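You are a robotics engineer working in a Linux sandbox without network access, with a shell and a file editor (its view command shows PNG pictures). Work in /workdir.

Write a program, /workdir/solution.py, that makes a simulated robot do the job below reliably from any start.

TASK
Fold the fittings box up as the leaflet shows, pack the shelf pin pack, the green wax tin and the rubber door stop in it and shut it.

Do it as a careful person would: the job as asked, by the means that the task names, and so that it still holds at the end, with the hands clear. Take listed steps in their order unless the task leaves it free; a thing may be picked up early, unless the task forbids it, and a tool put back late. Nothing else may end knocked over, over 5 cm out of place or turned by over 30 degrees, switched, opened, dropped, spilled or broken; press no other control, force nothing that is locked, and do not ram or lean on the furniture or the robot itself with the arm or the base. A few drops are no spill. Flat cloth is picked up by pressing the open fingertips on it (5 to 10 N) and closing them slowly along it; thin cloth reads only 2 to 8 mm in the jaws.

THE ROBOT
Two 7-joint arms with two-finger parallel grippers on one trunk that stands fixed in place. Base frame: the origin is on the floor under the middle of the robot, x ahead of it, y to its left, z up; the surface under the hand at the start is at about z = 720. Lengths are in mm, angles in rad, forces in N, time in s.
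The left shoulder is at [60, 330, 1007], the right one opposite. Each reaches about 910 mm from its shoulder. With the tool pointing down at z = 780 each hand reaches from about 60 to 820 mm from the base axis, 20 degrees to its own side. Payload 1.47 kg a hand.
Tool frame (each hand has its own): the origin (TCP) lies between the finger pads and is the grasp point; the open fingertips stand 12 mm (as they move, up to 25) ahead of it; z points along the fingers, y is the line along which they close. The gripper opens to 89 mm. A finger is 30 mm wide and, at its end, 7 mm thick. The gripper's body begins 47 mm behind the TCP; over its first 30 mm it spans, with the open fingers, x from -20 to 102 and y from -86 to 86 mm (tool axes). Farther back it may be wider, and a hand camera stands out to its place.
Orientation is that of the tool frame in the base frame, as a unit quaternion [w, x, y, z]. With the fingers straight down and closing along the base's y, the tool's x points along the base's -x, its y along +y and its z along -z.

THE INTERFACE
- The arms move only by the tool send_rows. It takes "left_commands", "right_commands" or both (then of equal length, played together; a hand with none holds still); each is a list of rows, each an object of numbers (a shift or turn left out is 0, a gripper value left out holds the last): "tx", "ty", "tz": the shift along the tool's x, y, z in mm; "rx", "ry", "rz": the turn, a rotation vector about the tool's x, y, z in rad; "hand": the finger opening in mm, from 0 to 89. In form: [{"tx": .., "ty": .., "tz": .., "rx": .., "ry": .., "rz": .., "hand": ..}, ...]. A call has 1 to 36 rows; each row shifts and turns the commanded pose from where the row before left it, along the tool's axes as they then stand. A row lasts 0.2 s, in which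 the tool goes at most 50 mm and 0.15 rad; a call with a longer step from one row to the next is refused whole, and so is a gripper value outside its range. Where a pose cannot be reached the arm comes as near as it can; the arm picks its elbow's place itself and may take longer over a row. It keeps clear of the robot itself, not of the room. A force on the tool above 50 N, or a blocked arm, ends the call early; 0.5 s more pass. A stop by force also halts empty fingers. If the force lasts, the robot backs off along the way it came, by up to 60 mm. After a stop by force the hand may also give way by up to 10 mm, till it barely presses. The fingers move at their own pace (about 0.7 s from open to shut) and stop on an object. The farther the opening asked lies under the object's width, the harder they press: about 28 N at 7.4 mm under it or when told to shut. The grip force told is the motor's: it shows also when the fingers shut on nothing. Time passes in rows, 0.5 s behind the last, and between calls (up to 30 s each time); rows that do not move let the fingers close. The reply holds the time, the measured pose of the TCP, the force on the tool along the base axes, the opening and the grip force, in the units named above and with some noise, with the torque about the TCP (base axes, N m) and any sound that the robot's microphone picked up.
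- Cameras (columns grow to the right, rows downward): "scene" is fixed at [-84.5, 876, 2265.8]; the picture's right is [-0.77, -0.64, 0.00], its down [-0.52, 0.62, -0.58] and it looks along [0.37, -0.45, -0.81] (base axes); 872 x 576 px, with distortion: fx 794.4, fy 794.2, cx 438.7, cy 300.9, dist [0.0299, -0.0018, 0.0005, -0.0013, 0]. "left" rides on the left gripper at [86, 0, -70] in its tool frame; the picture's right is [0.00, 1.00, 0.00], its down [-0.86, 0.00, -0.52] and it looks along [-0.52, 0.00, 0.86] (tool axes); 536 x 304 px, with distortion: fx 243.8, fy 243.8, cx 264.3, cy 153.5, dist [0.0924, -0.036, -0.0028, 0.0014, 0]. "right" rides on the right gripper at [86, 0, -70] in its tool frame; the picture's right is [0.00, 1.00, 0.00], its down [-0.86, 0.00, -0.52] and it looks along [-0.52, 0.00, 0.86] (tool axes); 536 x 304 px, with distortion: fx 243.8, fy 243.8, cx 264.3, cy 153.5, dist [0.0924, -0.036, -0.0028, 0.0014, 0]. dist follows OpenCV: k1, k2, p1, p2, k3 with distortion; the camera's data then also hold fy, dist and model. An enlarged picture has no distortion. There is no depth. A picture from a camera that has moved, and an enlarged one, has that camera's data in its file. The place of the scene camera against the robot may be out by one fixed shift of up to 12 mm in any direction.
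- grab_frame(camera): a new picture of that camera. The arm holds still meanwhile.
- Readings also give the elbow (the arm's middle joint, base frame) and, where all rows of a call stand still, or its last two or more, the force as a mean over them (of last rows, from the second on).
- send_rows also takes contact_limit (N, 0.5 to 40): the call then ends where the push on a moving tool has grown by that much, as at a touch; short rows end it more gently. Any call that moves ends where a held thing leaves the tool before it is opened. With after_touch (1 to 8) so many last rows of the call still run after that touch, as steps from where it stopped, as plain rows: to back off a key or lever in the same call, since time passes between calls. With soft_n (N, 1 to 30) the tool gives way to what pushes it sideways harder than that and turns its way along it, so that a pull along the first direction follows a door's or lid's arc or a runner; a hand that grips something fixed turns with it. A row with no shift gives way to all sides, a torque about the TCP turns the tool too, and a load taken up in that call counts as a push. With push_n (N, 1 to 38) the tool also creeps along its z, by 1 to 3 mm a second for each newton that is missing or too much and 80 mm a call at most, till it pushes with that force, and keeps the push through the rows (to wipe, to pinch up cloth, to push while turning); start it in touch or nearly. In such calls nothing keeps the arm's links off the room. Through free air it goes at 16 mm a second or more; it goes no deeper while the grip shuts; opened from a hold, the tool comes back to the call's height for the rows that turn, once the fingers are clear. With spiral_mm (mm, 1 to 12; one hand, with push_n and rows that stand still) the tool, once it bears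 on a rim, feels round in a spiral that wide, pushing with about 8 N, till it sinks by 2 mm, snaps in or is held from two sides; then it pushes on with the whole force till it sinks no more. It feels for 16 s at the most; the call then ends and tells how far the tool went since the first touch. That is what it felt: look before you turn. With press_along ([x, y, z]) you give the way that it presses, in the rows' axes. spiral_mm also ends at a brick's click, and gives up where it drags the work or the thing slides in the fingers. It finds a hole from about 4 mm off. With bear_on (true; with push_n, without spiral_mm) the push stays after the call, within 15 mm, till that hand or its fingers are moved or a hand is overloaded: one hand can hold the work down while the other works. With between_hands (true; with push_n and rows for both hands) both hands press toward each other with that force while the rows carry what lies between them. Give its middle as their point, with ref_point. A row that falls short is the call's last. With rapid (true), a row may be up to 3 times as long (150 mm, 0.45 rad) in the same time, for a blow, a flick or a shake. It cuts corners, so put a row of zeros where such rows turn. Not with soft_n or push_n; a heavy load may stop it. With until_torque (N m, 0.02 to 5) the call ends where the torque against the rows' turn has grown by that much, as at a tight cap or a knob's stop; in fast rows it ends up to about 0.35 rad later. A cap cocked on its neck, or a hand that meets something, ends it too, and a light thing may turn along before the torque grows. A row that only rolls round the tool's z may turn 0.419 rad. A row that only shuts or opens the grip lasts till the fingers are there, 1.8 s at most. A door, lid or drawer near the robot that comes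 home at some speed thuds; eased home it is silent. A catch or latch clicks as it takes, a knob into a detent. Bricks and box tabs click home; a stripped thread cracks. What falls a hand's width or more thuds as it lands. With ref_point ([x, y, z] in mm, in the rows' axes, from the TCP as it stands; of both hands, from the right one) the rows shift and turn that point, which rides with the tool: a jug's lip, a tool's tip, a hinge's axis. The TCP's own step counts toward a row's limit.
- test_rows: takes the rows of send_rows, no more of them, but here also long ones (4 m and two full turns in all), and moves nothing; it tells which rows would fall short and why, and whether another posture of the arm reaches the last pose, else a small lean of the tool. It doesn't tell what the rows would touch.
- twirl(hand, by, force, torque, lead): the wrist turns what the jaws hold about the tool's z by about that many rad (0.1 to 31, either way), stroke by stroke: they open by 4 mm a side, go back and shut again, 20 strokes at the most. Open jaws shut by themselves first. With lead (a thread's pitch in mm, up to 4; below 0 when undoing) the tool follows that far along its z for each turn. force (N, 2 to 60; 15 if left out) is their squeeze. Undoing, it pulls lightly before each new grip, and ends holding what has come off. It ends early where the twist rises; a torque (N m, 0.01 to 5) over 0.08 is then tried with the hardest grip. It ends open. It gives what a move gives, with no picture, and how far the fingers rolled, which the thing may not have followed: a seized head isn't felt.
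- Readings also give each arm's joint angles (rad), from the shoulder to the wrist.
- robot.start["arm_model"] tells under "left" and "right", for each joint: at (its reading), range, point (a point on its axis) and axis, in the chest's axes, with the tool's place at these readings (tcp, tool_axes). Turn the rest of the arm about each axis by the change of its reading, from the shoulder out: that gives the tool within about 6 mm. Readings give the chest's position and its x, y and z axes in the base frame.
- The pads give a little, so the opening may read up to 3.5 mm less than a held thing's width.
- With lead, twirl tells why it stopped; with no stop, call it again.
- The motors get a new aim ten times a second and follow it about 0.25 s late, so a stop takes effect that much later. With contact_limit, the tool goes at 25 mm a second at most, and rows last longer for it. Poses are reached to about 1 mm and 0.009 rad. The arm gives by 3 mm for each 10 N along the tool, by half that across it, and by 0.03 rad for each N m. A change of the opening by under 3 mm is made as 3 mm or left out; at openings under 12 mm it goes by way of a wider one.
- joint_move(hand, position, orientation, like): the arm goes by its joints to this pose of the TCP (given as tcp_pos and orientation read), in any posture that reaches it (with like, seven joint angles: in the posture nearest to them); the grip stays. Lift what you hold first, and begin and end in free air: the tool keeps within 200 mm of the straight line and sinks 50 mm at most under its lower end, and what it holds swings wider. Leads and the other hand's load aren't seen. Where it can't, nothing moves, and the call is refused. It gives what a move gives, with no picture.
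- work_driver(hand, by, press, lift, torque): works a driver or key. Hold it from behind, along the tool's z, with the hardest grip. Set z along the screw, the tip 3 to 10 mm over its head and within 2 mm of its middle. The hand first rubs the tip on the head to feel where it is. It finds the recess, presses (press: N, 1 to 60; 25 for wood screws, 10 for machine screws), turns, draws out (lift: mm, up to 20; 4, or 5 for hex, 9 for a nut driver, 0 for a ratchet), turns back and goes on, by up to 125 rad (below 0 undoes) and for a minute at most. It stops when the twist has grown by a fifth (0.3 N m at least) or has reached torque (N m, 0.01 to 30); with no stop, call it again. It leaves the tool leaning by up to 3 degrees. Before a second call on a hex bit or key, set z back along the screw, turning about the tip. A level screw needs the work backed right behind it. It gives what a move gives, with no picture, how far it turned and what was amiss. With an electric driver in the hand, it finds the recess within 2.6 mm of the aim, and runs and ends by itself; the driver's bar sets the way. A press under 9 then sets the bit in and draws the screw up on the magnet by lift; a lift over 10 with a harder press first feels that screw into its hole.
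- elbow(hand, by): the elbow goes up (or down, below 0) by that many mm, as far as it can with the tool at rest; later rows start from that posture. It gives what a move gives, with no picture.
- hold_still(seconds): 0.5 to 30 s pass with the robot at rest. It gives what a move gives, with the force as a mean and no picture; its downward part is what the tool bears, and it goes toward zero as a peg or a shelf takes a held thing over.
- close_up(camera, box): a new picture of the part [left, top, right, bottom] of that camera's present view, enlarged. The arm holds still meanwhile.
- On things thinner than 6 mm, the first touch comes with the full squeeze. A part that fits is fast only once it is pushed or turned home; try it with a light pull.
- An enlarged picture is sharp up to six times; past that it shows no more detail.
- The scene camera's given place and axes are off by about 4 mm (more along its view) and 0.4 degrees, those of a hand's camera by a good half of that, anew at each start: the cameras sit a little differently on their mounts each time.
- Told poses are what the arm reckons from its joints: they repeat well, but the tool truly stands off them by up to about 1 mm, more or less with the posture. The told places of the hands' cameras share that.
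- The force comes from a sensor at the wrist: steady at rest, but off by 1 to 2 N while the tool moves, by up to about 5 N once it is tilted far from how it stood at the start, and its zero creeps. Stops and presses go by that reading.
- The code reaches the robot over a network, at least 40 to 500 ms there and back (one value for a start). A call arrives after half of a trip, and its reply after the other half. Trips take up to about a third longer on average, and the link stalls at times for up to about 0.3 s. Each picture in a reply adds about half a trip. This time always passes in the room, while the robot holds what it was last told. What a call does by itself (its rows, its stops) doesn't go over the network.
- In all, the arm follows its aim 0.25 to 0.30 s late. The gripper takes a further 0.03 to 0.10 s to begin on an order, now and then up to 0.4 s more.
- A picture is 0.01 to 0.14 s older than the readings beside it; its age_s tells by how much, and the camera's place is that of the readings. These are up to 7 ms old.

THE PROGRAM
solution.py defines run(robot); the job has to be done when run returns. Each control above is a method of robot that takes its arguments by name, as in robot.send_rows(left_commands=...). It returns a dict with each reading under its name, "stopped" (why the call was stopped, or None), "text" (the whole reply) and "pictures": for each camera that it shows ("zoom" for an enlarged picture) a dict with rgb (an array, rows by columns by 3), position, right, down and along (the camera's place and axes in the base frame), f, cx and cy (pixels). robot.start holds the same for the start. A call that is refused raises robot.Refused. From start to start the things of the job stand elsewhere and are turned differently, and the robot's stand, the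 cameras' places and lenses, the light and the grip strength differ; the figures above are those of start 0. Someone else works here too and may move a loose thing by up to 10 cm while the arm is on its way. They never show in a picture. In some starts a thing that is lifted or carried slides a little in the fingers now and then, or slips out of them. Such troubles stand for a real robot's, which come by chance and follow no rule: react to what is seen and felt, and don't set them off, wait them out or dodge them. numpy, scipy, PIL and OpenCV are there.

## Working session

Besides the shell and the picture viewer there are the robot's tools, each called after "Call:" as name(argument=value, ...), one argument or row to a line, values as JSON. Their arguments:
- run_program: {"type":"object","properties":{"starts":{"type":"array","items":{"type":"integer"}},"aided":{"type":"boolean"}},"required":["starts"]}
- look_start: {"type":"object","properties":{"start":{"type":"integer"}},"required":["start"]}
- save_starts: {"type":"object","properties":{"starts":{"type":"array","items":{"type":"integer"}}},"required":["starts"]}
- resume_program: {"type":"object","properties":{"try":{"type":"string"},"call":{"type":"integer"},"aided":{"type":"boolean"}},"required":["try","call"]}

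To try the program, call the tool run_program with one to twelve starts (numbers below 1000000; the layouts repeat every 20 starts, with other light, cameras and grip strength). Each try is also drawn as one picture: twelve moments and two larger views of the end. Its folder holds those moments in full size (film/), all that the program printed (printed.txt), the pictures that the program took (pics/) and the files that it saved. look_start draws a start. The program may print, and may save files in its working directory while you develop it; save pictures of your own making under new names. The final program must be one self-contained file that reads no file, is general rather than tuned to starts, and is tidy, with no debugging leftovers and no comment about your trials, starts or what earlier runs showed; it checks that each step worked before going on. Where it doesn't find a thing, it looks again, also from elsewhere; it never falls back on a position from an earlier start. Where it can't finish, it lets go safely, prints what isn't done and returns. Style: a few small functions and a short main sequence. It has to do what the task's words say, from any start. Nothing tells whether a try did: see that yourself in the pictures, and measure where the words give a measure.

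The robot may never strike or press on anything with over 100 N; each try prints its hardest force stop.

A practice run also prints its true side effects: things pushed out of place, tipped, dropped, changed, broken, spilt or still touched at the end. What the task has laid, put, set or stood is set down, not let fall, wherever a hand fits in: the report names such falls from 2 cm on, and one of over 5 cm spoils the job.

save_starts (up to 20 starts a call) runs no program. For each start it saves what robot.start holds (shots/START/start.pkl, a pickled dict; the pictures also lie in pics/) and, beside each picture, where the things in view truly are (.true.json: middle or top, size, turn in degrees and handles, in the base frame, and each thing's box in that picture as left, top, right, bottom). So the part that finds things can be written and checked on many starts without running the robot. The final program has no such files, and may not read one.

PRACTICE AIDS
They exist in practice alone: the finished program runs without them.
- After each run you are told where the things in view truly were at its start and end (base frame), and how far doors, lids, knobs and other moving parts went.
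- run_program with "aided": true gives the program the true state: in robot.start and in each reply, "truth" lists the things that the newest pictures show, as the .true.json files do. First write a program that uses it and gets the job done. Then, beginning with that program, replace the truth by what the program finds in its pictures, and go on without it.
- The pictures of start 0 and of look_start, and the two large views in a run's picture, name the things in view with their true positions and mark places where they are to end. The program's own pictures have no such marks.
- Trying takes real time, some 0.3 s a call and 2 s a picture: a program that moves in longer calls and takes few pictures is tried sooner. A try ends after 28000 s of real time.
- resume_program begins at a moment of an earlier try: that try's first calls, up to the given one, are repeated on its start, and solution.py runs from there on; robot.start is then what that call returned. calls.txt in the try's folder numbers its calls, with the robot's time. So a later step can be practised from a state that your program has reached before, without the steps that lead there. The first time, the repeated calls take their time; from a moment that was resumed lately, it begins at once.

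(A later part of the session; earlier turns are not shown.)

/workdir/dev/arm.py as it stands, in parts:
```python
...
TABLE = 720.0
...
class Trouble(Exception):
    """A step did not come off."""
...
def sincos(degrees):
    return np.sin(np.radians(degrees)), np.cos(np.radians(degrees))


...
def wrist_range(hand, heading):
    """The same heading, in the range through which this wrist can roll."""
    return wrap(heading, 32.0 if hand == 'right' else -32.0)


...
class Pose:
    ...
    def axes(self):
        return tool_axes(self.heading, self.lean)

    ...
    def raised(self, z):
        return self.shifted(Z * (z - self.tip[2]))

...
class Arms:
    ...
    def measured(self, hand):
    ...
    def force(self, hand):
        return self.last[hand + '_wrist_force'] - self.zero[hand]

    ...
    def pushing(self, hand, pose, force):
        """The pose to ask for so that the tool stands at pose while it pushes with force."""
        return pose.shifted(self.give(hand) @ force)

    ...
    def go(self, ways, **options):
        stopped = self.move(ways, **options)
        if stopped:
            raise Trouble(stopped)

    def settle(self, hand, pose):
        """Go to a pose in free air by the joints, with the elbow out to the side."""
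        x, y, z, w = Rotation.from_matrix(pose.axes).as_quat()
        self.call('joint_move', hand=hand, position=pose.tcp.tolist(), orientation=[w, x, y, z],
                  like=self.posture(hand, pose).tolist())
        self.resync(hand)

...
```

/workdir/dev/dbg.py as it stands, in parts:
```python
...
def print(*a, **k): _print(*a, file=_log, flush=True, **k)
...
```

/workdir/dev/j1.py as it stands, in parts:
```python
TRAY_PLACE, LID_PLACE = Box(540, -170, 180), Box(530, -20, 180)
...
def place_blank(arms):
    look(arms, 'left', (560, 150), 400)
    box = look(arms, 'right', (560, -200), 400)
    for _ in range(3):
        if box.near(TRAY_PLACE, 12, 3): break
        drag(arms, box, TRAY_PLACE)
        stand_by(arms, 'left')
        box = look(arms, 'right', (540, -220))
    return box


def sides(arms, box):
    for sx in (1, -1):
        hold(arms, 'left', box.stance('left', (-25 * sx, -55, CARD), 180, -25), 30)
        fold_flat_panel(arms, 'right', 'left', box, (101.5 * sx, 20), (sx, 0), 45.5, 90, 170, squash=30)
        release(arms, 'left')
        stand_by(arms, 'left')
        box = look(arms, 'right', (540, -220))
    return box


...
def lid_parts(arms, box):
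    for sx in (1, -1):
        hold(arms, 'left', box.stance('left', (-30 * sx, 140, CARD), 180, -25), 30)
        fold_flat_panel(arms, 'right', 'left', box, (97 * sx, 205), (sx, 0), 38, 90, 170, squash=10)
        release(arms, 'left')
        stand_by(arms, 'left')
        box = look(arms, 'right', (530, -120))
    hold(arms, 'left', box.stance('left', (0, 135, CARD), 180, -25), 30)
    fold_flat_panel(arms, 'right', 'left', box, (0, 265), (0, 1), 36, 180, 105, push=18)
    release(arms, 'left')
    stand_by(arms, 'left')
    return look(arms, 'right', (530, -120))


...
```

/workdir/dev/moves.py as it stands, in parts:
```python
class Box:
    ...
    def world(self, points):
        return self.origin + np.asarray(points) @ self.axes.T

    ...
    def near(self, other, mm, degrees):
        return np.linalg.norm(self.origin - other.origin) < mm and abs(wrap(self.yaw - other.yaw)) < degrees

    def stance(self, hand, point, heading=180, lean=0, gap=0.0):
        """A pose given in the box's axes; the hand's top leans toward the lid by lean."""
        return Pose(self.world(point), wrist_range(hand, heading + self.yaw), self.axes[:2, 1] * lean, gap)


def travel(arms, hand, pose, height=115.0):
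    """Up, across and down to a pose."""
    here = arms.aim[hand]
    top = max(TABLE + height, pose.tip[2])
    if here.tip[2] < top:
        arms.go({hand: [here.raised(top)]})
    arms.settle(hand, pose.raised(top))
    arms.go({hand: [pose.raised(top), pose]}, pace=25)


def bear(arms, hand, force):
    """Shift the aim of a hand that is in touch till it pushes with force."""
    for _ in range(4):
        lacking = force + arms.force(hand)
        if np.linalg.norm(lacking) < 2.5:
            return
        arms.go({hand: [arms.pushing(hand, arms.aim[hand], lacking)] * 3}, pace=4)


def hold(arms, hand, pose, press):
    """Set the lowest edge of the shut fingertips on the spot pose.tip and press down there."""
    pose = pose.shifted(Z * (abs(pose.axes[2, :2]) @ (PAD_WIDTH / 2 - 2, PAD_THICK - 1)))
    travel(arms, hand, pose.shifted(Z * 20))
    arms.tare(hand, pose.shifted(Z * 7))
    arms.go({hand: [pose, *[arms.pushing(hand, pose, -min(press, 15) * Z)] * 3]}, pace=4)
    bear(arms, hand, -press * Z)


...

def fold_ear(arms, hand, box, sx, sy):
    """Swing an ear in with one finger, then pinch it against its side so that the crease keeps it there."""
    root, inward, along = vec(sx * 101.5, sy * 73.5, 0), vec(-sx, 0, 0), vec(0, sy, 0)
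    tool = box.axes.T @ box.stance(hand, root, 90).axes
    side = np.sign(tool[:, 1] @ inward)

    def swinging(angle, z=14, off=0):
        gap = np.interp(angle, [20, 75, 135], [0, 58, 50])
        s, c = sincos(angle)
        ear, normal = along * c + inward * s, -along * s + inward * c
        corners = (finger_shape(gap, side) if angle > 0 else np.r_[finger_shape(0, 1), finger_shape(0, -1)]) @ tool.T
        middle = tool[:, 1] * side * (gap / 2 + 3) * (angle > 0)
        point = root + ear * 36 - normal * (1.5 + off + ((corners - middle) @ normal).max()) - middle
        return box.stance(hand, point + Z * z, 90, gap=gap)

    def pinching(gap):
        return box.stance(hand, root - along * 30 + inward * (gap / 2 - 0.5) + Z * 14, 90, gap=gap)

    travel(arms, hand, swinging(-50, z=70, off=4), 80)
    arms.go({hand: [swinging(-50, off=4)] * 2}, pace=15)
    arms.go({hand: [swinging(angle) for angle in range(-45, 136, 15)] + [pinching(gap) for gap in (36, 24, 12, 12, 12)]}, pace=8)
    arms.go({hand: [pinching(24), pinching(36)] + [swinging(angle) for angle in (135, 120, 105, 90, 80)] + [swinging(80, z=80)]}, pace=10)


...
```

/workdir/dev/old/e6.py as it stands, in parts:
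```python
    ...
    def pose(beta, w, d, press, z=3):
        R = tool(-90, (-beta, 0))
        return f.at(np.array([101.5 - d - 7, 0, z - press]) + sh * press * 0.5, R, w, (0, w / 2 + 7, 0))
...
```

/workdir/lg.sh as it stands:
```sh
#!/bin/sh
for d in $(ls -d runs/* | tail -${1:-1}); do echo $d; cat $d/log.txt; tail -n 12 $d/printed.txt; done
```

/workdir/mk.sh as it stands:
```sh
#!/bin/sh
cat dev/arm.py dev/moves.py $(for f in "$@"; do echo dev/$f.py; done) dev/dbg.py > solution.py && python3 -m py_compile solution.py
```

```bash
cd /workdir && ./lg.sh | grep -v "travel:\|stand_by" | cut -c1-200
```

```text
runs/058_start16
[3] look:509<place_blank:536 grab_frame  
[6] look:509<place_blank:537 grab_frame  
[9] hold:274<drag:303 L(1,-146,16.9) F(1,0,-1)   
[10] hold:275<drag:303 L(-1,-146,9.0) F(-0,-2,14)   
[13] hold:274<drag:303 L(-1,-146,9.0) F(-0,-2,14) R(1,189,17.5) F(-0,-0,-0)   
[14] hold:275<drag:303 L(-1,-146,9.1) F(-1,-1,14) R(0,190,9.7) F(2,-1,15)   
[15] drag:306<place_blank:540 L(0,-149,9.0) F(-2,-0,12) R(20,189,10.2) F(-7,-1,15)  box=(553,-172,722,184,0) 
[16] release:281<drag:308 L(1,-148,114.9) F(0,0,0) R(21,189,10.2) F(-6,-0,15)   
[17] release:281<drag:308 R(19,189,113.6) F(-0,-0,0)   
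[24] look:509<place_blank:542 grab_frame  
[27] hold:274<drag:303 L(-0,-146,18.1) F(0,-0,0)   
[28] hold:275<drag:303 L(0,-146,9.0) F(-0,0,12)   
[29] bear:267<hold:276 L(0,-146,8.9) F(1,-1,15)   
[32] hold:274<drag:303 L(0,-146,8.9) F(1,-1,15) R(-0,190,16.9) F(0,-0,-0)   
[33] hold:275<drag:303 L(0,-146,8.9) F(0,-1,15) R(1,190,9.8) F(2,1,14)   
[34] drag:306<place_blank:540 L(-2,-146,9.2) F(-3,3,13) R(14,189,10.3) F(-5,0,10)  box=(546,-171,722,183,0) 
[35] release:281<drag:308 L(-1,-147,115.0) F(0,0,0) R(13,189,10.1) F(-5,0,10)   
[36] release:281<drag:308 R(14,189,114.9) F(-0,0,-0)  box=(544,-171,722,183,0) 
[43] look:509<place_blank:542 grab_frame  
[46] hold:274<drag:303 L(0,-145,17.5) F(0,-0,-0)   
[47] hold:275<drag:303 L(1,-145,8.9) F(1,-1,13)   
[48] bear:267<hold:276 L(1,-145,8.9) F(1,1,14)   
[51] hold:274<drag:303 L(1,-145,8.9) F(1,0,14) R(0,190,17.6) F(-0,0,-0)   
[52] hold:275<drag:303 L(1,-145,8.9) F(1,1,14) R(0,189,9.9) F(2,-0,15)   
[53] drag:306<place_blank:540 L(3,-145,8.9) F(2,1,13) R(4,190,9.9) F(-7,-1,13)   
[54] release:281<drag:308 L(3,-145,116.5) F(0,0,0) R(3,190,10.1) F(-5,-1,13)  box=(542,-171,722,182,0) 
[55] release:281<drag:308 R(2,191,112.7) F(1,-0,0)   
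[62] look:509<place_blank:542 grab_frame  
== sides
[65] hold:274<sides:548 L(-24,-56,12.7) F(-1,0,0)   
[66] hold:275<sides:548 L(-25,-55,3.7) F(1,-2,12)   
[67] bear:267<hold:276 L(-25,-55,3.3) F(0,-2,28)   
[68] bear:267<hold:276 L(-25,-55,3.2) F(2,-1,30)   
[71] fold_flat_panel:330<sides:549 L(-25,-55,3.3) F(2,-2,30) R(160,20,6.2) F(0,0,0)   
[72] fold_flat_panel:332<sides:549 L(-24,-55,3.3) F(1,-2,30) R(161,20,0.1) F(2,1,8)   
[73] fold_flat_panel:337<sides:549 L(-24,-55,3.3) F(1,-2,30) R(153,21,0.0) F(4,0,5)   
[74] fold_flat_panel:338<sides:549 L(-24,-55,3.3) F(-5,-1,29) R(152,20,0.1) F(13,2,5)   
[75] fold_flat_panel:344<sides:549 L(-24,-55,3.3) F(-5,-1,29) R(152,20,0.1) F(14,2,6)   
[76] fold_flat_panel:344<sides:549 L(-24,-55,3.3) F(-5,-1,29) R(152,21,0.1) F(15,1,7)   
[77] fold_flat_panel:347<sides:549 L(-26,-55,3.3) F(-6,-1,29) R(141,19,28.4) F(13,1,5)  Rside=40 
[78] fold_flat_panel:348<sides:549 L(-24,-55,3.3) F(-2,-1,28) R(75,19,15.2) F(5,-0,17)  Rback_ear=-62 Rfront_ear=-62 Rside=157 box=(547,-170,721,183,0) 
[79] fold_flat_panel:353<sides:549 L(-24,-55,3.3) F(-3,-0,28) R(74,19,12.9) F(5,0,26)  Rback_ear=-79 Rfront_ear=-79 Rside=161 
[80] fold_flat_panel:353<sides:549 L(-24,-55,3.3) F(-3,-0,27) R(74,19,12.7) F(5,0,30)   
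[81] fold_flat_panel:354<sides:549 L(-24,-55,3.3) F(-3,-0,27) R(74,19,12.6) F(5,0,31)   
[82] fold_flat_panel:358<sides:549 L(-24,-55,3.3) F(-2,-1,29) R(139,19,65.5) F(-0,-0,0)  Rback_ear=-45 Rfront_ear=-45 Rside=96 
[83] release:281<sides:550 L(-25,-54,115.1) F(-0,-0,-0)   
[90] look:509<sides:552 grab_frame  
[93] hold:274<sides:548 L(25,-55,12.8) F(0,-0,0)   
[94] hold:275<sides:548 L(25,-56,3.6) F(-0,-1,10)   
[95] bear:267<hold:276 L(24,-56,3.3) F(1,-3,27)   
[96] bear:267<hold:276 L(25,-56,3.2) F(1,-1,30)   
[99] fold_flat_panel:330<sides:549 L(24,-56,3.2) F(1,-1,30) R(-159,19,6.7) F(-0,1,0)   
[100] fold_flat_panel:332<sides:549 L(24,-56,3.2) F(1,-1,30) R(-159,19,-0.5) F(0,-1,4)   
[101] fold_flat_panel:337<sides:549 L(24,-56,3.2) F(1,-1,30) R(-153,19,-0.6) F(-3,-1,4)   
[102] fold_flat_panel:338<sides:549 L(24,-56,3.2) F(8,-2,31) R(-152,19,-0.4) F(-10,1,4)   
[103] fold_flat_panel:344<sides:549 L(24,-56,3.2) F(8,-2,31) R(-151,20,-0.5) F(-14,0,2)   
[104] fold_flat_panel:344<sides:549 L(24,-56,3.2) F(8,-2,31) R(-151,20,-0.4) F(-15,0,2)   
[105] fold_flat_panel:347<sides:549 L(24,-56,3.2) F(8,-2,31) R(-139,21,29.1) F(-13,2,6)  Lside=42 
[106] fold_flat_panel:348<sides:549 L(24,-56,3.2) F(1,-1,30) R(-76,19,19.8) F(-1,1,21)  Lback_ear=-29 Lfront_ear=-29 Lside=148 
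[107] fold_flat_panel:353<sides:549 L(24,-56,3.2) F(1,-1,30) R(-72,19,13.2) F(-0,-0,19)  Lback_ear=-76 Lfront_ear=-76 Lside=160 
[108] fold_flat_panel:353<sides:549 L(24,-56,3.2) F(1,-1,29) R(-72,19,12.5) F(2,1,28)  Lback_ear=-79 Lfront_ear=-79 Lside=161 
[109] fold_flat_panel:354<sides:549 L(24,-56,3.2) F(1,-1,29) R(-72,18,12.4) F(2,1,28)   
[110] fold_flat_panel:358<sides:549 L(24,-56,3.2) F(1,-1,30) R(-134,21,65.5) F(0,-0,0)  Lback_ear=-44 Lfront_ear=-44 Lside=89 
[111] release:281<sides:550 L(22,-55,115.3) F(-0,-0,0)   
[118] look:509<sides:552 grab_frame  
== ears
[121] hold:274<ears:557 L(1,-152,13.0) F(-0,-0,0)   
[122] hold:275<ears:557 L(-0,-152,3.7) F(-0,0,10)   
[123] bear:267<hold:276 L(-0,-152,3.5) F(2,-3,28)   
[124] bear:267<hold:276 L(-0,-152,3.4) F(0,-1,29)   
[127] fold_ear:381<ears:559 L(-0,-152,3.4) F(0,-1,29) R(-142,-82,14.4) F(-0,-0,-0)   
[128] fold_ear:382<ears:559 L(1,-153,3.5) F(0,-0,29) R(-97,-47,14.0) F(1,-0,-0) w11.9  Lfront_ear=168 Lside=90 box=(544,-172,722,182,0) 
[129] fold_ear:383<ears:559 L(1,-153,3.5) F(0,-0,29) R(-101,-99,80.0) F(-0,-0,-0) w56.8  Lfront_ear=90 
[132] fold_ear:381<ears:559 L(1,-153,3.4) F(0,-1,29) R(-146,78,13.9) F(-0,-1,-0)   
[133] fold_ear:382<ears:559 L(1,-153,3.4) F(0,-1,29) R(-100,41,13.4) F(0,0,0) w12.5  Lback_ear=172 
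[134] fold_ear:383<ears:559 L(1,-153,3.4) F(0,-1,29) R(-104,92,79.6) F(0,-0,0) w56.0  Lback_ear=90 Lside=88 
[137] fold_ear:381<ears:559 L(1,-153,3.4) F(0,-0,29) R(138,83,14.6) F(-0,-0,-0)   
[138] fold_ear:382<ears:559 L(2,-152,3.4) F(-0,-6,31) R(111,42,14.6) F(2,-1,-0) w11.9  Rback_ear=-0 Rside=115 box=(558,-166,722,186,0) 
[139] fold_ear:383<ears:559 L(1,-152,3.3) F(-2,-4,30) R(125,88,79.9) F(0,-1,0) w56.8  Rback_ear=3 Rside=96 box=(563,-166,722,188,0) 
[142] fold_ear:381<ears:559 L(1,-152,3.3) F(-2,-4,29) R(151,-91,14.1) F(0,-1,0)   
[143] fold_ear:382<ears:559 L(4,-152,3.3) F(-5,9,24) R(122,-70,14.2) F(0,-0,0) w11.9  front_wall=-2 Rback_ear=1 Rfront_ear=5 box=(585,-169,722,195,0) 
[144] fold_ear:383<ears:559 L(5,-152,3.3) F(-4,8,24) R(116,-122,80.2) F(-0,-1,-0) w57.1  front_wall=-0 Rback_ear=-1 Rfront_ear=3 
[145] release:281<ears:560 L(4,-152,115.2) F(-0,0,-1)   
[152] look:509<ears:562 grab_frame  
== front
[155] hold:274<front:566 R(-0,45,12.7) F(0,-1,0)   
[156] hold:275<front:566 R(-0,45,3.6) F(0,0,11)   
[157] bear:267<hold:276 R(-0,45,3.2) F(-1,1,25)   
[158] bear:267<hold:276 R(-0,45,3.1) F(2,1,31)   
[159] bear:267<hold:276 R(1,45,3.2) F(1,0,31)   
[162] fold_flat_panel:330<front:567 L(-0,-183,5.4) F(0,-0,1) R(1,45,3.2) F(1,0,31)   
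[163] fold_flat_panel:332<front:567 L(1,-185,0.0) F(1,-3,6) R(1,45,3.2) F(0,0,31)   
[164] fold_flat_panel:337<front:567 L(1,-178,-0.1) F(-0,-4,3) R(1,45,3.2) F(1,0,31)   
[165] fold_flat_panel:338<front:567 L(1,-177,-0.1) F(-0,-14,4) R(1,45,3.2) F(-2,6,30)   
[166] fold_flat_panel:344<front:567 L(2,-177,-0.1) F(0,-15,4) R(1,45,3.2) F(-2,6,30)   
[167] fold_flat_panel:347<front:567 L(1,-165,30.1) F(-0,-13,4) R(1,45,3.3) F(-1,6,30)  inner_wall=30 Rfront_ear=6 Rside=57 wall_top=12 
[168] fold_flat_panel:348<front:567 L(1,-141,43.5) F(0,-6,8) R(1,45,3.3) F(-1,1,30)  inner_wall=71 Rfront_ear=3 Rside=71 wall_top=9 
[169] fold_flat_panel:356<front:567 L(1,-189,15.8) F(0,-0,0) R(1,45,3.3) F(-1,1,30)  inner_wall=35 wall_top=1 
felt [0.  0.1 0. ]
[170] roll_front:414<front:569 L(1,-184,6.7) F(-0,0,-2) R(1,45,3.3) F(-1,1,30)   
[171] roll_front:415<front:569 L(2,-80,57.6) F(-0,0,-2) R(1,45,3.0) F(0,2,31)  front_wall=1 inner_wall=45 
[172] roll_front:416<front:569 L(1,-73,59.6) F(1,-0,0) R(1,45,3.0) F(1,2,31)   
[173] roll_front:417<front:569 L(5,-81,23.7) F(0,-0,0) R(1,45,3.1) F(1,2,31)   
[174] roll_front:418<front:569 L(1,-96,64.9) F(0,0,-3) w84.7 R(1,45,3.1) F(1,2,31)   
[175] roll_front:419<front:569 L(3,-45,52.7) F(-0,0,-2) w84.7 R(1,45,3.1) F(1,2,30)   
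[176] roll_front:420<front:569 L(3,-60,22.7) F(-1,0,-1) w33.1 R(1,45,3.1) F(1,2,30)  front_wall=-0 inner_wall=40 
[177] roll_front:422<front:569 L(1,-74,24.2) F(0,-1,0) R(0,45,3.1) F(1,2,30)   
[178] roll_front:423<front:569 L(3,-77,6.1) F(0,-0,-0) R(0,45,3.1) F(1,2,30)   
[179] roll_front:424<front:569 L(2,-74,100.5) F(0,-0,-0) w30.4 R(0,45,3.1) F(1,2,31)   
[183] hold:274<press_tabs_home:428 L(1,-74,57.9) F(0,-0,0) R(0,45,3.1) F(1,2,31)   
[184] hold:275<press_tabs_home:428 L(2,-77,38.9) F(-0,0,-0) R(0,45,3.1) F(1,2,30)   
[185] bear:267<hold:276 L(7,-84,13.9) F(-0,0,0) R(0,45,3.1) F(1,2,30)   
[186] bear:267<hold:276 L(9,-88,2.7) F(1,-1,18) R(0,45,3.0) F(-0,2,30)   
[187] bear:267<hold:276 L(9,-88,2.6) F(1,-1,33) R(0,45,3.1) F(-1,2,29)   
[188] bear:267<hold:276 L(9,-88,2.6) F(0,-1,36) R(0,45,3.1) F(-1,2,29)   
[189] release:281<press_tabs_home:429 L(9,-88,114.8) F(-0,0,-0) R(0,45,3.1) F(0,2,30)   
[190] release:281<front:571 R(0,44,114.7) F(-1,-0,0)   
[197] look:509<front:573 grab_frame  
== pack
[203] look:509<pack:579 grab_frame  
[206] look:509<carry:523 grab_frame  
[209] carry:526<pack:580 L(73,-359,9.3) F(0,0,1) w44.4  pack=(422,158,736,59,0) 
[210] carry:528<pack:580 L(-43,-1,30.4) F(-1,1,-1) w44.4  pack=(626,-157,757,270,1) 
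[211] carry:529<pack:580 L(-43,-1,9.8) F(-0,1,-0) w44.4  pack=(627,-157,736,270,0) STOP stopped in row 7 (left hand): the force on the tool changed by as much as was asked; the commanded pose now li
[212] carry:532<pack:580 L(-43,-1,99.8) F(-1,1,-1) w56.8   
   >> left hand out of reach, approached as far as the arm can: row 3 (row 3: the arm is stretched; short by 21.0 mm and 0.0 rad)
    ~~~~~~^^^^^^^^^^^^^^^^^^^^^^^^^^^^^^^^^^^^^^^^^^^
  File "solution.py", line 256, in travel
    arms.go({hand: [here.raised(top)]})
    ~~~~~~~^^^^^^^^^^^^^^^^^^^^^^^^^^^^
  File "solution.py", line 196, in go
    stopped = self.move(ways, **options)
  File "solution.py", line 191, in move
    self.check_reached(hand)
    ~~~~~~~~~~~~~~~~~~^^^^^^
  File "solution.py", line 221, in check_reached
    raise Trouble(f'the {hand} hand cannot reach {aim.tip.round()}')
<run_path>.Trouble: the left hand cannot reach [ 626. -157. 1002.]
```

```bash
cd /workdir && python3 - <<'E'
s=open('dev/moves.py').read()
s=s.replace('''    def stance(self, hand, point, heading=180, lean=0, gap=0.0):
        """A pose given in the box's axes; the hand's top leans toward the lid by lean."""
        return Pose(self.world(point), wrist_range(hand, heading + self.yaw), self.axes[:2, 1] * lean, gap)
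''','''    def stance(self, hand, point, heading=180, lean=0, gap=0.0, cant=0):
        """A pose given in the box's axes; the hand's top leans along y by lean and along x by cant."""
        return Pose(self.world(point), wrist_range(hand, heading + self.yaw), self.axes[:2, :2] @ (cant, lean), gap)
''')
s=s.replace('''    here = arms.aim[hand]
    top = max(TABLE + height, pose.tip[2])
    if here.tip[2] < top:
        arms.go({hand: [here.raised(top)]})
    arms.settle(hand, pose.raised(top))
    arms.go({hand: [pose.raised(top), pose]}, pace=25)
''','''    here, above = arms.aim[hand], pose.raised(max(TABLE + height, pose.tip[2]))
    if here.tip[2] < TABLE + height - 3:
        arms.go({hand: [here.raised(TABLE + height)]})
    arms.settle(hand, above)
    arms.go({hand: [above, pose]}, pace=25)
''')
s=s.replace('''def bear(arms, hand, force):
    """Shift the aim of a hand that is in touch till it pushes with force."""
    for _ in range(4):
        lacking = force + arms.force(hand)
        if np.linalg.norm(lacking) < 2.5:
            return
        arms.go({hand: [arms.pushing(hand, arms.aim[hand], lacking)] * 3}, pace=4)


''','')
s=s.replace('''    bear(arms, hand, -press * Z)
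''','''    for _ in range(4):
        lacking = arms.force(hand) - press * Z
        if arms.measured(hand).tip[2] < pose.tip[2] - 6:
            raise Trouble(f'the {hand} hand found nothing to press on')
        if np.linalg.norm(lacking) > 2.5:
            arms.go({hand: [arms.pushing(hand, arms.aim[hand], lacking)] * 3}, pace=4)
''')
s=s.replace('''def fold_ear(arms''','''def set_upright(arms, box, hinge, angle):
    """Pinch a panel that was bent over and leave it at angle. Tells whether it was there."""
    outward, (s, c) = np.sign(hinge[0]), sincos(angle)

    def astride(r, gap):
        return box.stance('right', (hinge[0] + outward * r * c, hinge[1], 1.5 + r * s), 90, gap=gap, cant=outward * (90 - angle))

    arms.go({'right': [astride(65, 50)] * 3 + [astride(14, 50)] + [astride(14, 0)] * 6}, pace=15)
    found = 1 < arms.measured('right').gap < 5
    arms.go({'right': [astride(14, 30)] * 3 + [astride(65, 30)]}, pace=15)
    return found


def fold_ear(arms''')
s=s.replace('''        return box.stance(hand, root - along * 30 + inward * (gap / 2 - 0.5) + Z * 14, 90, gap=gap)
''','''        return box.stance(hand, root - along * 30 + inward * (gap / 2 - 2) + Z * 14, 90, gap=gap, cant=sx * 5)
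''')
open('dev/moves.py','w').write(s)
s=open('dev/j1.py').read()
s=s.replace('''squash=30)
''','''squash=25)
        print(set_upright(arms, box, (101.5 * sx, 20), 84))
''')
s=s.replace('''squash=10)
''','''squash=10)
        print(set_upright(arms, box, (97 * sx, 205), 93))
''')
s=s.replace("box.near(TRAY_PLACE, 12, 3)","box.near(TRAY_PLACE, 15, 4.5)")
open('dev/j1.py','w').write(s)
E
./mk.sh j1
cat > sm.py <<'E'
import sys,glob,re,os
ds=sorted(glob.glob('runs/*')); last=ds[-1].split('/')[1][:3]
pat=sys.argv[1] if len(sys.argv)>1 else last
for d in sorted(glob.glob(f'runs/{pat}*')):
    print('#',d); cur={}; mx={}; out=[]
    for l in open(d+'/log.txt'):
        for k,v in re.findall(r'(\w+)=(\S+)',l):
            cur[k]=v
            try: mx[k]=max(mx.get(k,-999),float(v))
            except ValueError: pass
        if 'grab_frame' in l and cur:
            out.append(re.match(r'\[\d+\]',l).group(0)+' '+' '.join(f"{k}={v}"+(f"^{mx[k]:.0f}" if k in mx and mx[k]>float(v)+3 else '') for k,v in cur.items())); cur={}; mx={}
        elif not l.startswith('[') or ('STOP' in l and 'left the tool' not in l and 'as much as was asked' not in l): out.append(l.strip()[:200])
    print('\n'.join(out), cur or '')
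    print(''.join(open(d+'/printed.txt').readlines()[-1:]))
E
```

```text
(no output)
```

Call:
run_program(
  starts=[16,8],
  aided=true,
)

```text
start 16: the program crashed; ended at 442 s after 176 calls; force stops 0; side effects: none; picture: runs/059_start16/film.png
truly, at the start (base frame, mm): fittings box middle [592.0, -165.0, 721.0], turned -167.0 degrees; shelf pin pack middle [422.0, 158.0, 733.0], turned 59.0 degrees; fittings box inside top [592.0, -166.0, 723.0], turned -167.0 degrees; green wax tin middle [619.0, 153.0, 732.0], turned -142.0 degrees; rubber door stop middle [621.0, 244.0, 735.0], turned -33.0 degrees; fittings box right side middle [471.0, -192.0, 721.0], turned to 0.0 degrees (shut 90.0, open 0.0); fittings box right front ear middle [448.0, -93.0, 721.0], turned to -0.0 degrees (shut 90.0, open 0.0); watch cushion middle [433.0, 320.0, 737.0], turned -90.0 degrees; fittings box right back ear middle [493.0, -289.0, 721.0], turned to 0.0 degrees (shut 90.0, open 0.0); fittings box front wall middle [569.0, -68.0, 721.0], turned to -0.0 degrees (shut 90.0, open 0.0); fittings box wall top middle [564.0, -43.0, 721.0], turned to -0.0 degrees (shut 90.0, open 0.0); watch cushion middle [513.0, 320.0, 737.0], turned -90.0 degrees; fittings box inner wall middle [558.0, -18.0, 721.0], turned to 0.0 degrees (shut 90.0, open 0.0); fittings box back wall middle [614.0, -261.0, 721.0], turned to -0.0 degrees (shut 90.0, open 0.0); watch cushion middle [593.0, 320.0, 737.0], turned -90.0 degrees; short divider middle [565.0, 390.0, 753.0], turned 0.0 degrees
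truly, at the end (base frame, mm): fittings box middle [548.0, -172.0, 722.0], turned -178.0 degrees; shelf pin pack middle [422.0, 158.0, 733.0], turned 59.0 degrees; fittings box inside top [548.0, -174.0, 723.0], turned -178.0 degrees; green wax tin middle [619.0, 153.0, 732.0], turned -142.0 degrees; rubber door stop middle [621.0, 244.0, 735.0], turned -33.0 degrees; fittings box right lid wing middle [441.0, -372.0, 722.0], turned to 0.0 degrees (shut 90.0, open 0.0); fittings box lid flap middle [558.0, -455.0, 722.0], turned to 0.0 degrees (shut 90.0, open 0.0); fittings box lid middle [555.0, -365.0, 722.0], turned to -0.0 degrees (shut 90.0, open 0.0); fittings box right back ear middle [474.0, -247.0, 744.0], turned to 91.4 degrees (shut 90.0, open 0.0); fittings box back wall middle [551.0, -271.0, 722.0], turned to 0.0 degrees (shut 90.0, open 0.0); fittings box right side middle [446.0, -175.0, 744.0], turned to 90.1 degrees (shut 90.0, open 0.0); fittings box left lid wing middle [669.0, -364.0, 722.0], turned to 0.0 degrees (shut 90.0, open 0.0); fittings box left back ear middle [626.0, -242.0, 744.0], turned to 91.1 degrees (shut 90.0, open 0.0); watch cushion middle [513.0, 320.0, 737.0], turned -90.0 degrees; watch cushion middle [433.0, 320.0, 737.0], turned -90.0 degrees; watch cushion middle [593.0, 320.0, 737.0], turned -90.0 degrees
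truly, parts that move: fittings box right side turns from 90 (shut) to 0 (open) degrees: 0 at the start, 0 to 161.3 on the way, 90.1 at the end; fittings box right front ear turns from 90 (shut) to 0 (open) degrees: -0 at the start, -78.9 to 171.9 on the way, 89.6 at the end; fittings box right back ear turns from 90 (shut) to 0 (open) degrees: 0 at the start, -78.9 to 172 on the way, 91.4 at the end; fittings box front wall turns from 90 (shut) to 0 (open) degrees: -0 at the start, -0.3 to 90.6 on the way, 89.3 at the end; fittings box wall top turns from 90 (shut) to 0 (open) degrees: -0 at the start, -0.2 to 89.5 on the way, 89.5 at the end; fittings box inner wall turns from 90 (shut) to 0 (open) degrees: 0 at the start, 0 to 108.3 on the way, 89.6 at the end; fittings box back wall turns from 90 (shut) to 0 (open) degrees: -0 at the start, -0.4 to 0.1 on the way, 0 at the end; fittings box right lid wing turns from 90 (shut) to 0 (open) degrees: 0 at the start, 0 to 0 on the way, 0 at the end
Traceback (most recent call last):
  File "solution.py", line 624, in run
    box = step(arms, box)
  File "solution.py", line 589, in pack
    carry(arms, name, box.world((*spot, 0)))
    ~~~~~^^^^^^^^^^^^^^^^^^^^^^^^^^^^^^^^^^^
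  File "solution.py", line 531, in carry
    look(arms, 'left', t['centre'], 230)
    ~~~~^^^^^^^^^^^^^^^^^^^^^^^^^^^^^^^^
  File "solution.py", line 516, in look
    travel(arms, hand, view_pose(hand, spot, height))
    ~~~~~~^^^^^^^^^^^^^^^^^^^^^^^^^^^^^^^^^^^^^^^^^^^
  File "solution.py", line 256, in travel
    arms.settle(hand, above)
    ~~~~~~~~~~~^^^^^^^^^^^^^
  File "solution.py", line 203, in settle
    self.call('joint_move', hand=hand, position=pose.tcp.tolist(), orientation=[w, x, y, z],
    ~~~~~~~~~^^^^^^^^^^^^^^^^^^^^^^^^^^^^^^^^^^^^^^^^^^^^^^^^^^^^^^^^^^^^^^^^^^^^^^^^^^^^^^^
  File "solution.py", line 658, in call
    r = _call(self, control, **kw); _note(r); NCALL[0] += 1
  File "solution.py", line 95, in call
    reply = getattr(self.robot, control)(**arguments)
Refused: it found no way there; nothing moved

start 8: the program crashed; ended at 226 s after 100 calls; force stops 1, the hardest at 64 N; side effects: fb box inner is still touched; fb box right back ear is still touched; picture: runs/059_start8/film.png
truly, at the start (base frame, mm): fittings box middle [563.0, -130.0, 722.0], turned -172.0 degrees; shelf pin pack middle [653.0, 256.0, 733.0], turned 158.0 degrees; fittings box inside top [564.0, -132.0, 723.0], turned -172.0 degrees; green wax tin middle [443.0, 236.0, 732.0], turned -152.0 degrees; rubber door stop middle [737.0, 77.0, 735.0], turned -144.0 degrees; fittings box right side middle [441.0, -148.0, 722.0], turned to -0.0 degrees (shut 90.0, open 0.0); fittings box right back ear middle [455.0, -245.0, 722.0], turned to 0.0 degrees (shut 90.0, open 0.0); fittings box right front ear middle [426.0, -47.0, 722.0], turned to -0.0 degrees (shut 90.0, open 0.0); fittings box back wall middle [578.0, -228.0, 722.0], turned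 to -0.1 degrees (shut 90.0, open 0.0); fittings box front wall middle [549.0, -32.0, 722.0], turned to -0.0 degrees (shut 90.0, open 0.0); fittings box wall top middle [546.0, -6.0, 722.0], turned to 0.0 degrees (shut 90.0, open 0.0); fittings box right lid wing middle [479.0, -341.0, 721.0], turned to 0.0 degrees (shut 90.0, open 0.0); fittings box inner wall middle [542.0, 19.0, 722.0], turned to 0.0 degrees (shut 90.0, open 0.0); fittings box lid middle [591.0, -321.0, 721.0], turned to 0.1 degrees (shut 90.0, open 0.0); fittings box left side middle [686.0, -112.0, 722.0], turned to -0.0 degrees (shut 90.0, open 0.0); watch cushion middle [433.0, 420.0, 737.0], turned -90.0 degrees
truly, at the end (base frame, mm): fittings box middle [544.0, -168.0, 722.0], turned -180.0 degrees; shelf pin pack middle [653.0, 256.0, 733.0], turned 158.0 degrees; fittings box inside top [544.0, -170.0, 723.0], turned -180.0 degrees; green wax tin middle [443.0, 236.0, 732.0], turned -152.0 degrees; rubber door stop middle [737.0, 77.0, 735.0], turned -144.0 degrees; fittings box inner wall middle [543.0, -18.0, 721.0], turned to 0.2 degrees (shut 90.0, open 0.0); fittings box right back ear middle [422.0, -261.0, 741.0], turned to -42.8 degrees (shut 90.0, open 0.0); fittings box wall top middle [543.0, -43.0, 722.0], turned to -0.0 degrees (shut 90.0, open 0.0); fittings box front wall middle [544.0, -69.0, 722.0], turned to -0.2 degrees (shut 90.0, open 0.0); fittings box right side middle [439.0, -169.0, 744.0], turned to 82.2 degrees (shut 90.0, open 0.0); fittings box left front ear middle [622.0, -95.0, 750.0], turned to 90.3 degrees (shut 90.0, open 0.0); fittings box right lid wing middle [430.0, -365.0, 722.0], turned to 0.0 degrees (shut 90.0, open 0.0); fittings box right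 front ear middle [421.0, -73.0, 742.0], turned to -39.1 degrees (shut 90.0, open 0.0); fittings box back wall middle [544.0, -268.0, 722.0], turned to 0.1 degrees (shut 90.0, open 0.0); fittings box lid middle [544.0, -362.0, 722.0], turned to -0.0 degrees (shut 90.0, open 0.0); fittings box left side middle [650.0, -168.0, 744.0], turned to 78.1 degrees (shut 90.0, open 0.0)
truly, parts that move: fittings box right side turns from 90 (shut) to 0 (open) degrees: -0 at the start, -0 to 161.1 on the way, 82.2 at the end; fittings box right back ear turns from 90 (shut) to 0 (open) degrees: 0 at the start, -78.9 to 0 on the way, -42.8 at the end; fittings box right front ear turns from 90 (shut) to 0 (open) degrees: -0 at the start, -78.9 to -0 on the way, -39.1 at the end; fittings box back wall turns from 90 (shut) to 0 (open) degrees: -0.1 at the start, -0.6 to 0.1 on the way, 0.1 at the end; fittings box front wall turns from 90 (shut) to 0 (open) degrees: -0 at the start, -0.2 to 0.3 on the way, -0.2 at the end; fittings box wall top turns from 90 (shut) to 0 (open) degrees: 0 at the start, -0.2 to 0 on the way, -0 at the end; fittings box right lid wing turns from 90 (shut) to 0 (open) degrees: 0 at the start, 0 to 0 on the way, 0 at the end; fittings box inner wall turns from 90 (shut) to 0 (open) degrees: 0 at the start, 0 to 0.2 on the way, 0.2 at the end
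Traceback (most recent call last):
  File "solution.py", line 624, in run
    box = step(arms, box)
  File "solution.py", line 568, in ears
    fold_ear(arms, 'right', box, sx, sy)
    ~~~~~~~~^^^^^^^^^^^^^^^^^^^^^^^^^^^^
  File "solution.py", line 389, in fold_ear
    arms.go({hand: [swinging(-50, off=4)] * 2}, pace=15)
    ~~~~~~~^^^^^^^^^^^^^^^^^^^^^^^^^^^^^^^^^^^^^^^^^^^^^
  File "solution.py", line 198, in go
    raise Trouble(stopped)
<run_path>.Trouble: stopped in row 5 (right hand): the force on the tool passed its limit at 64 N (the readings are from after the stop); the commanded pose is now the measured one
```

```bash
cd /workdir && python3 sm.py
```

```text
# runs/059_start16
[3] box=(592,-165,721,193,0) pack=(422,158,733,59,0) tin=(619,153,732,218,0) stop=(621,244,735,327,0)
[23] box=(555,-172,722,185,0)
[41] box=(548,-172,722,182,0)
== sides
True
[69] Rside=84^161 Rback_ear=-45 Rfront_ear=-43 box=(550,-172,721,183,0)
True
[98] box=(548,-172,721,182,0) Lside=84^161 Lback_ear=-44^-28 Lfront_ear=-44^-28
== ears
[131] Lfront_ear=92^169 Lside=88 Lback_ear=91^170 Rback_ear=91^172 Rside=90 Rfront_ear=91^172
== front
felt [ 0.   0.  -0.2]
>> heard: click, click
[170] inner_wall=90^108 wall_top=90 front_wall=89 Lfront_ear=90 Lside=90 Rfront_ear=90
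== pack 
Refused: it found no way there; nothing moved

# runs/059_start8
[3] box=(563,-130,722,188,0) pack=(653,256,733,158,0) tin=(443,236,732,208,0) stop=(737,77,735,216,0)
[23] box=(547,-164,722,182,0)
== sides
True
[50] Rside=83^161 Rback_ear=-44 Rfront_ear=-39 box=(550,-164,721,183,0)
True
[81] box=(548,-164,721,183,0) Lside=83^161 Lback_ear=-44^-28 Lfront_ear=-44^-28
== ears
[100] fold_ear:389<ears:568 L(0,-153,5.0) F(1,-1,4) R(131,83,40.7) F(2,1,6)  Rback_ear=-43 Rside=82 box=(544,-168,722,180,0) STOP stopped in row 5 (right hand): the force on the tool passed its limit  {'Lfront_ear': '90', 'Lside': '78', 'box': '(544,-168,722,180,0)', 'Lback_ear': '91', 'Rback_ear': '-43', 'Rside': '82'}
<run_path>.Trouble: stopped in row 5 (right hand): the force on the tool passed its limit at 64 N (the readings are from after the stop); the commanded pose is now the measured one
```

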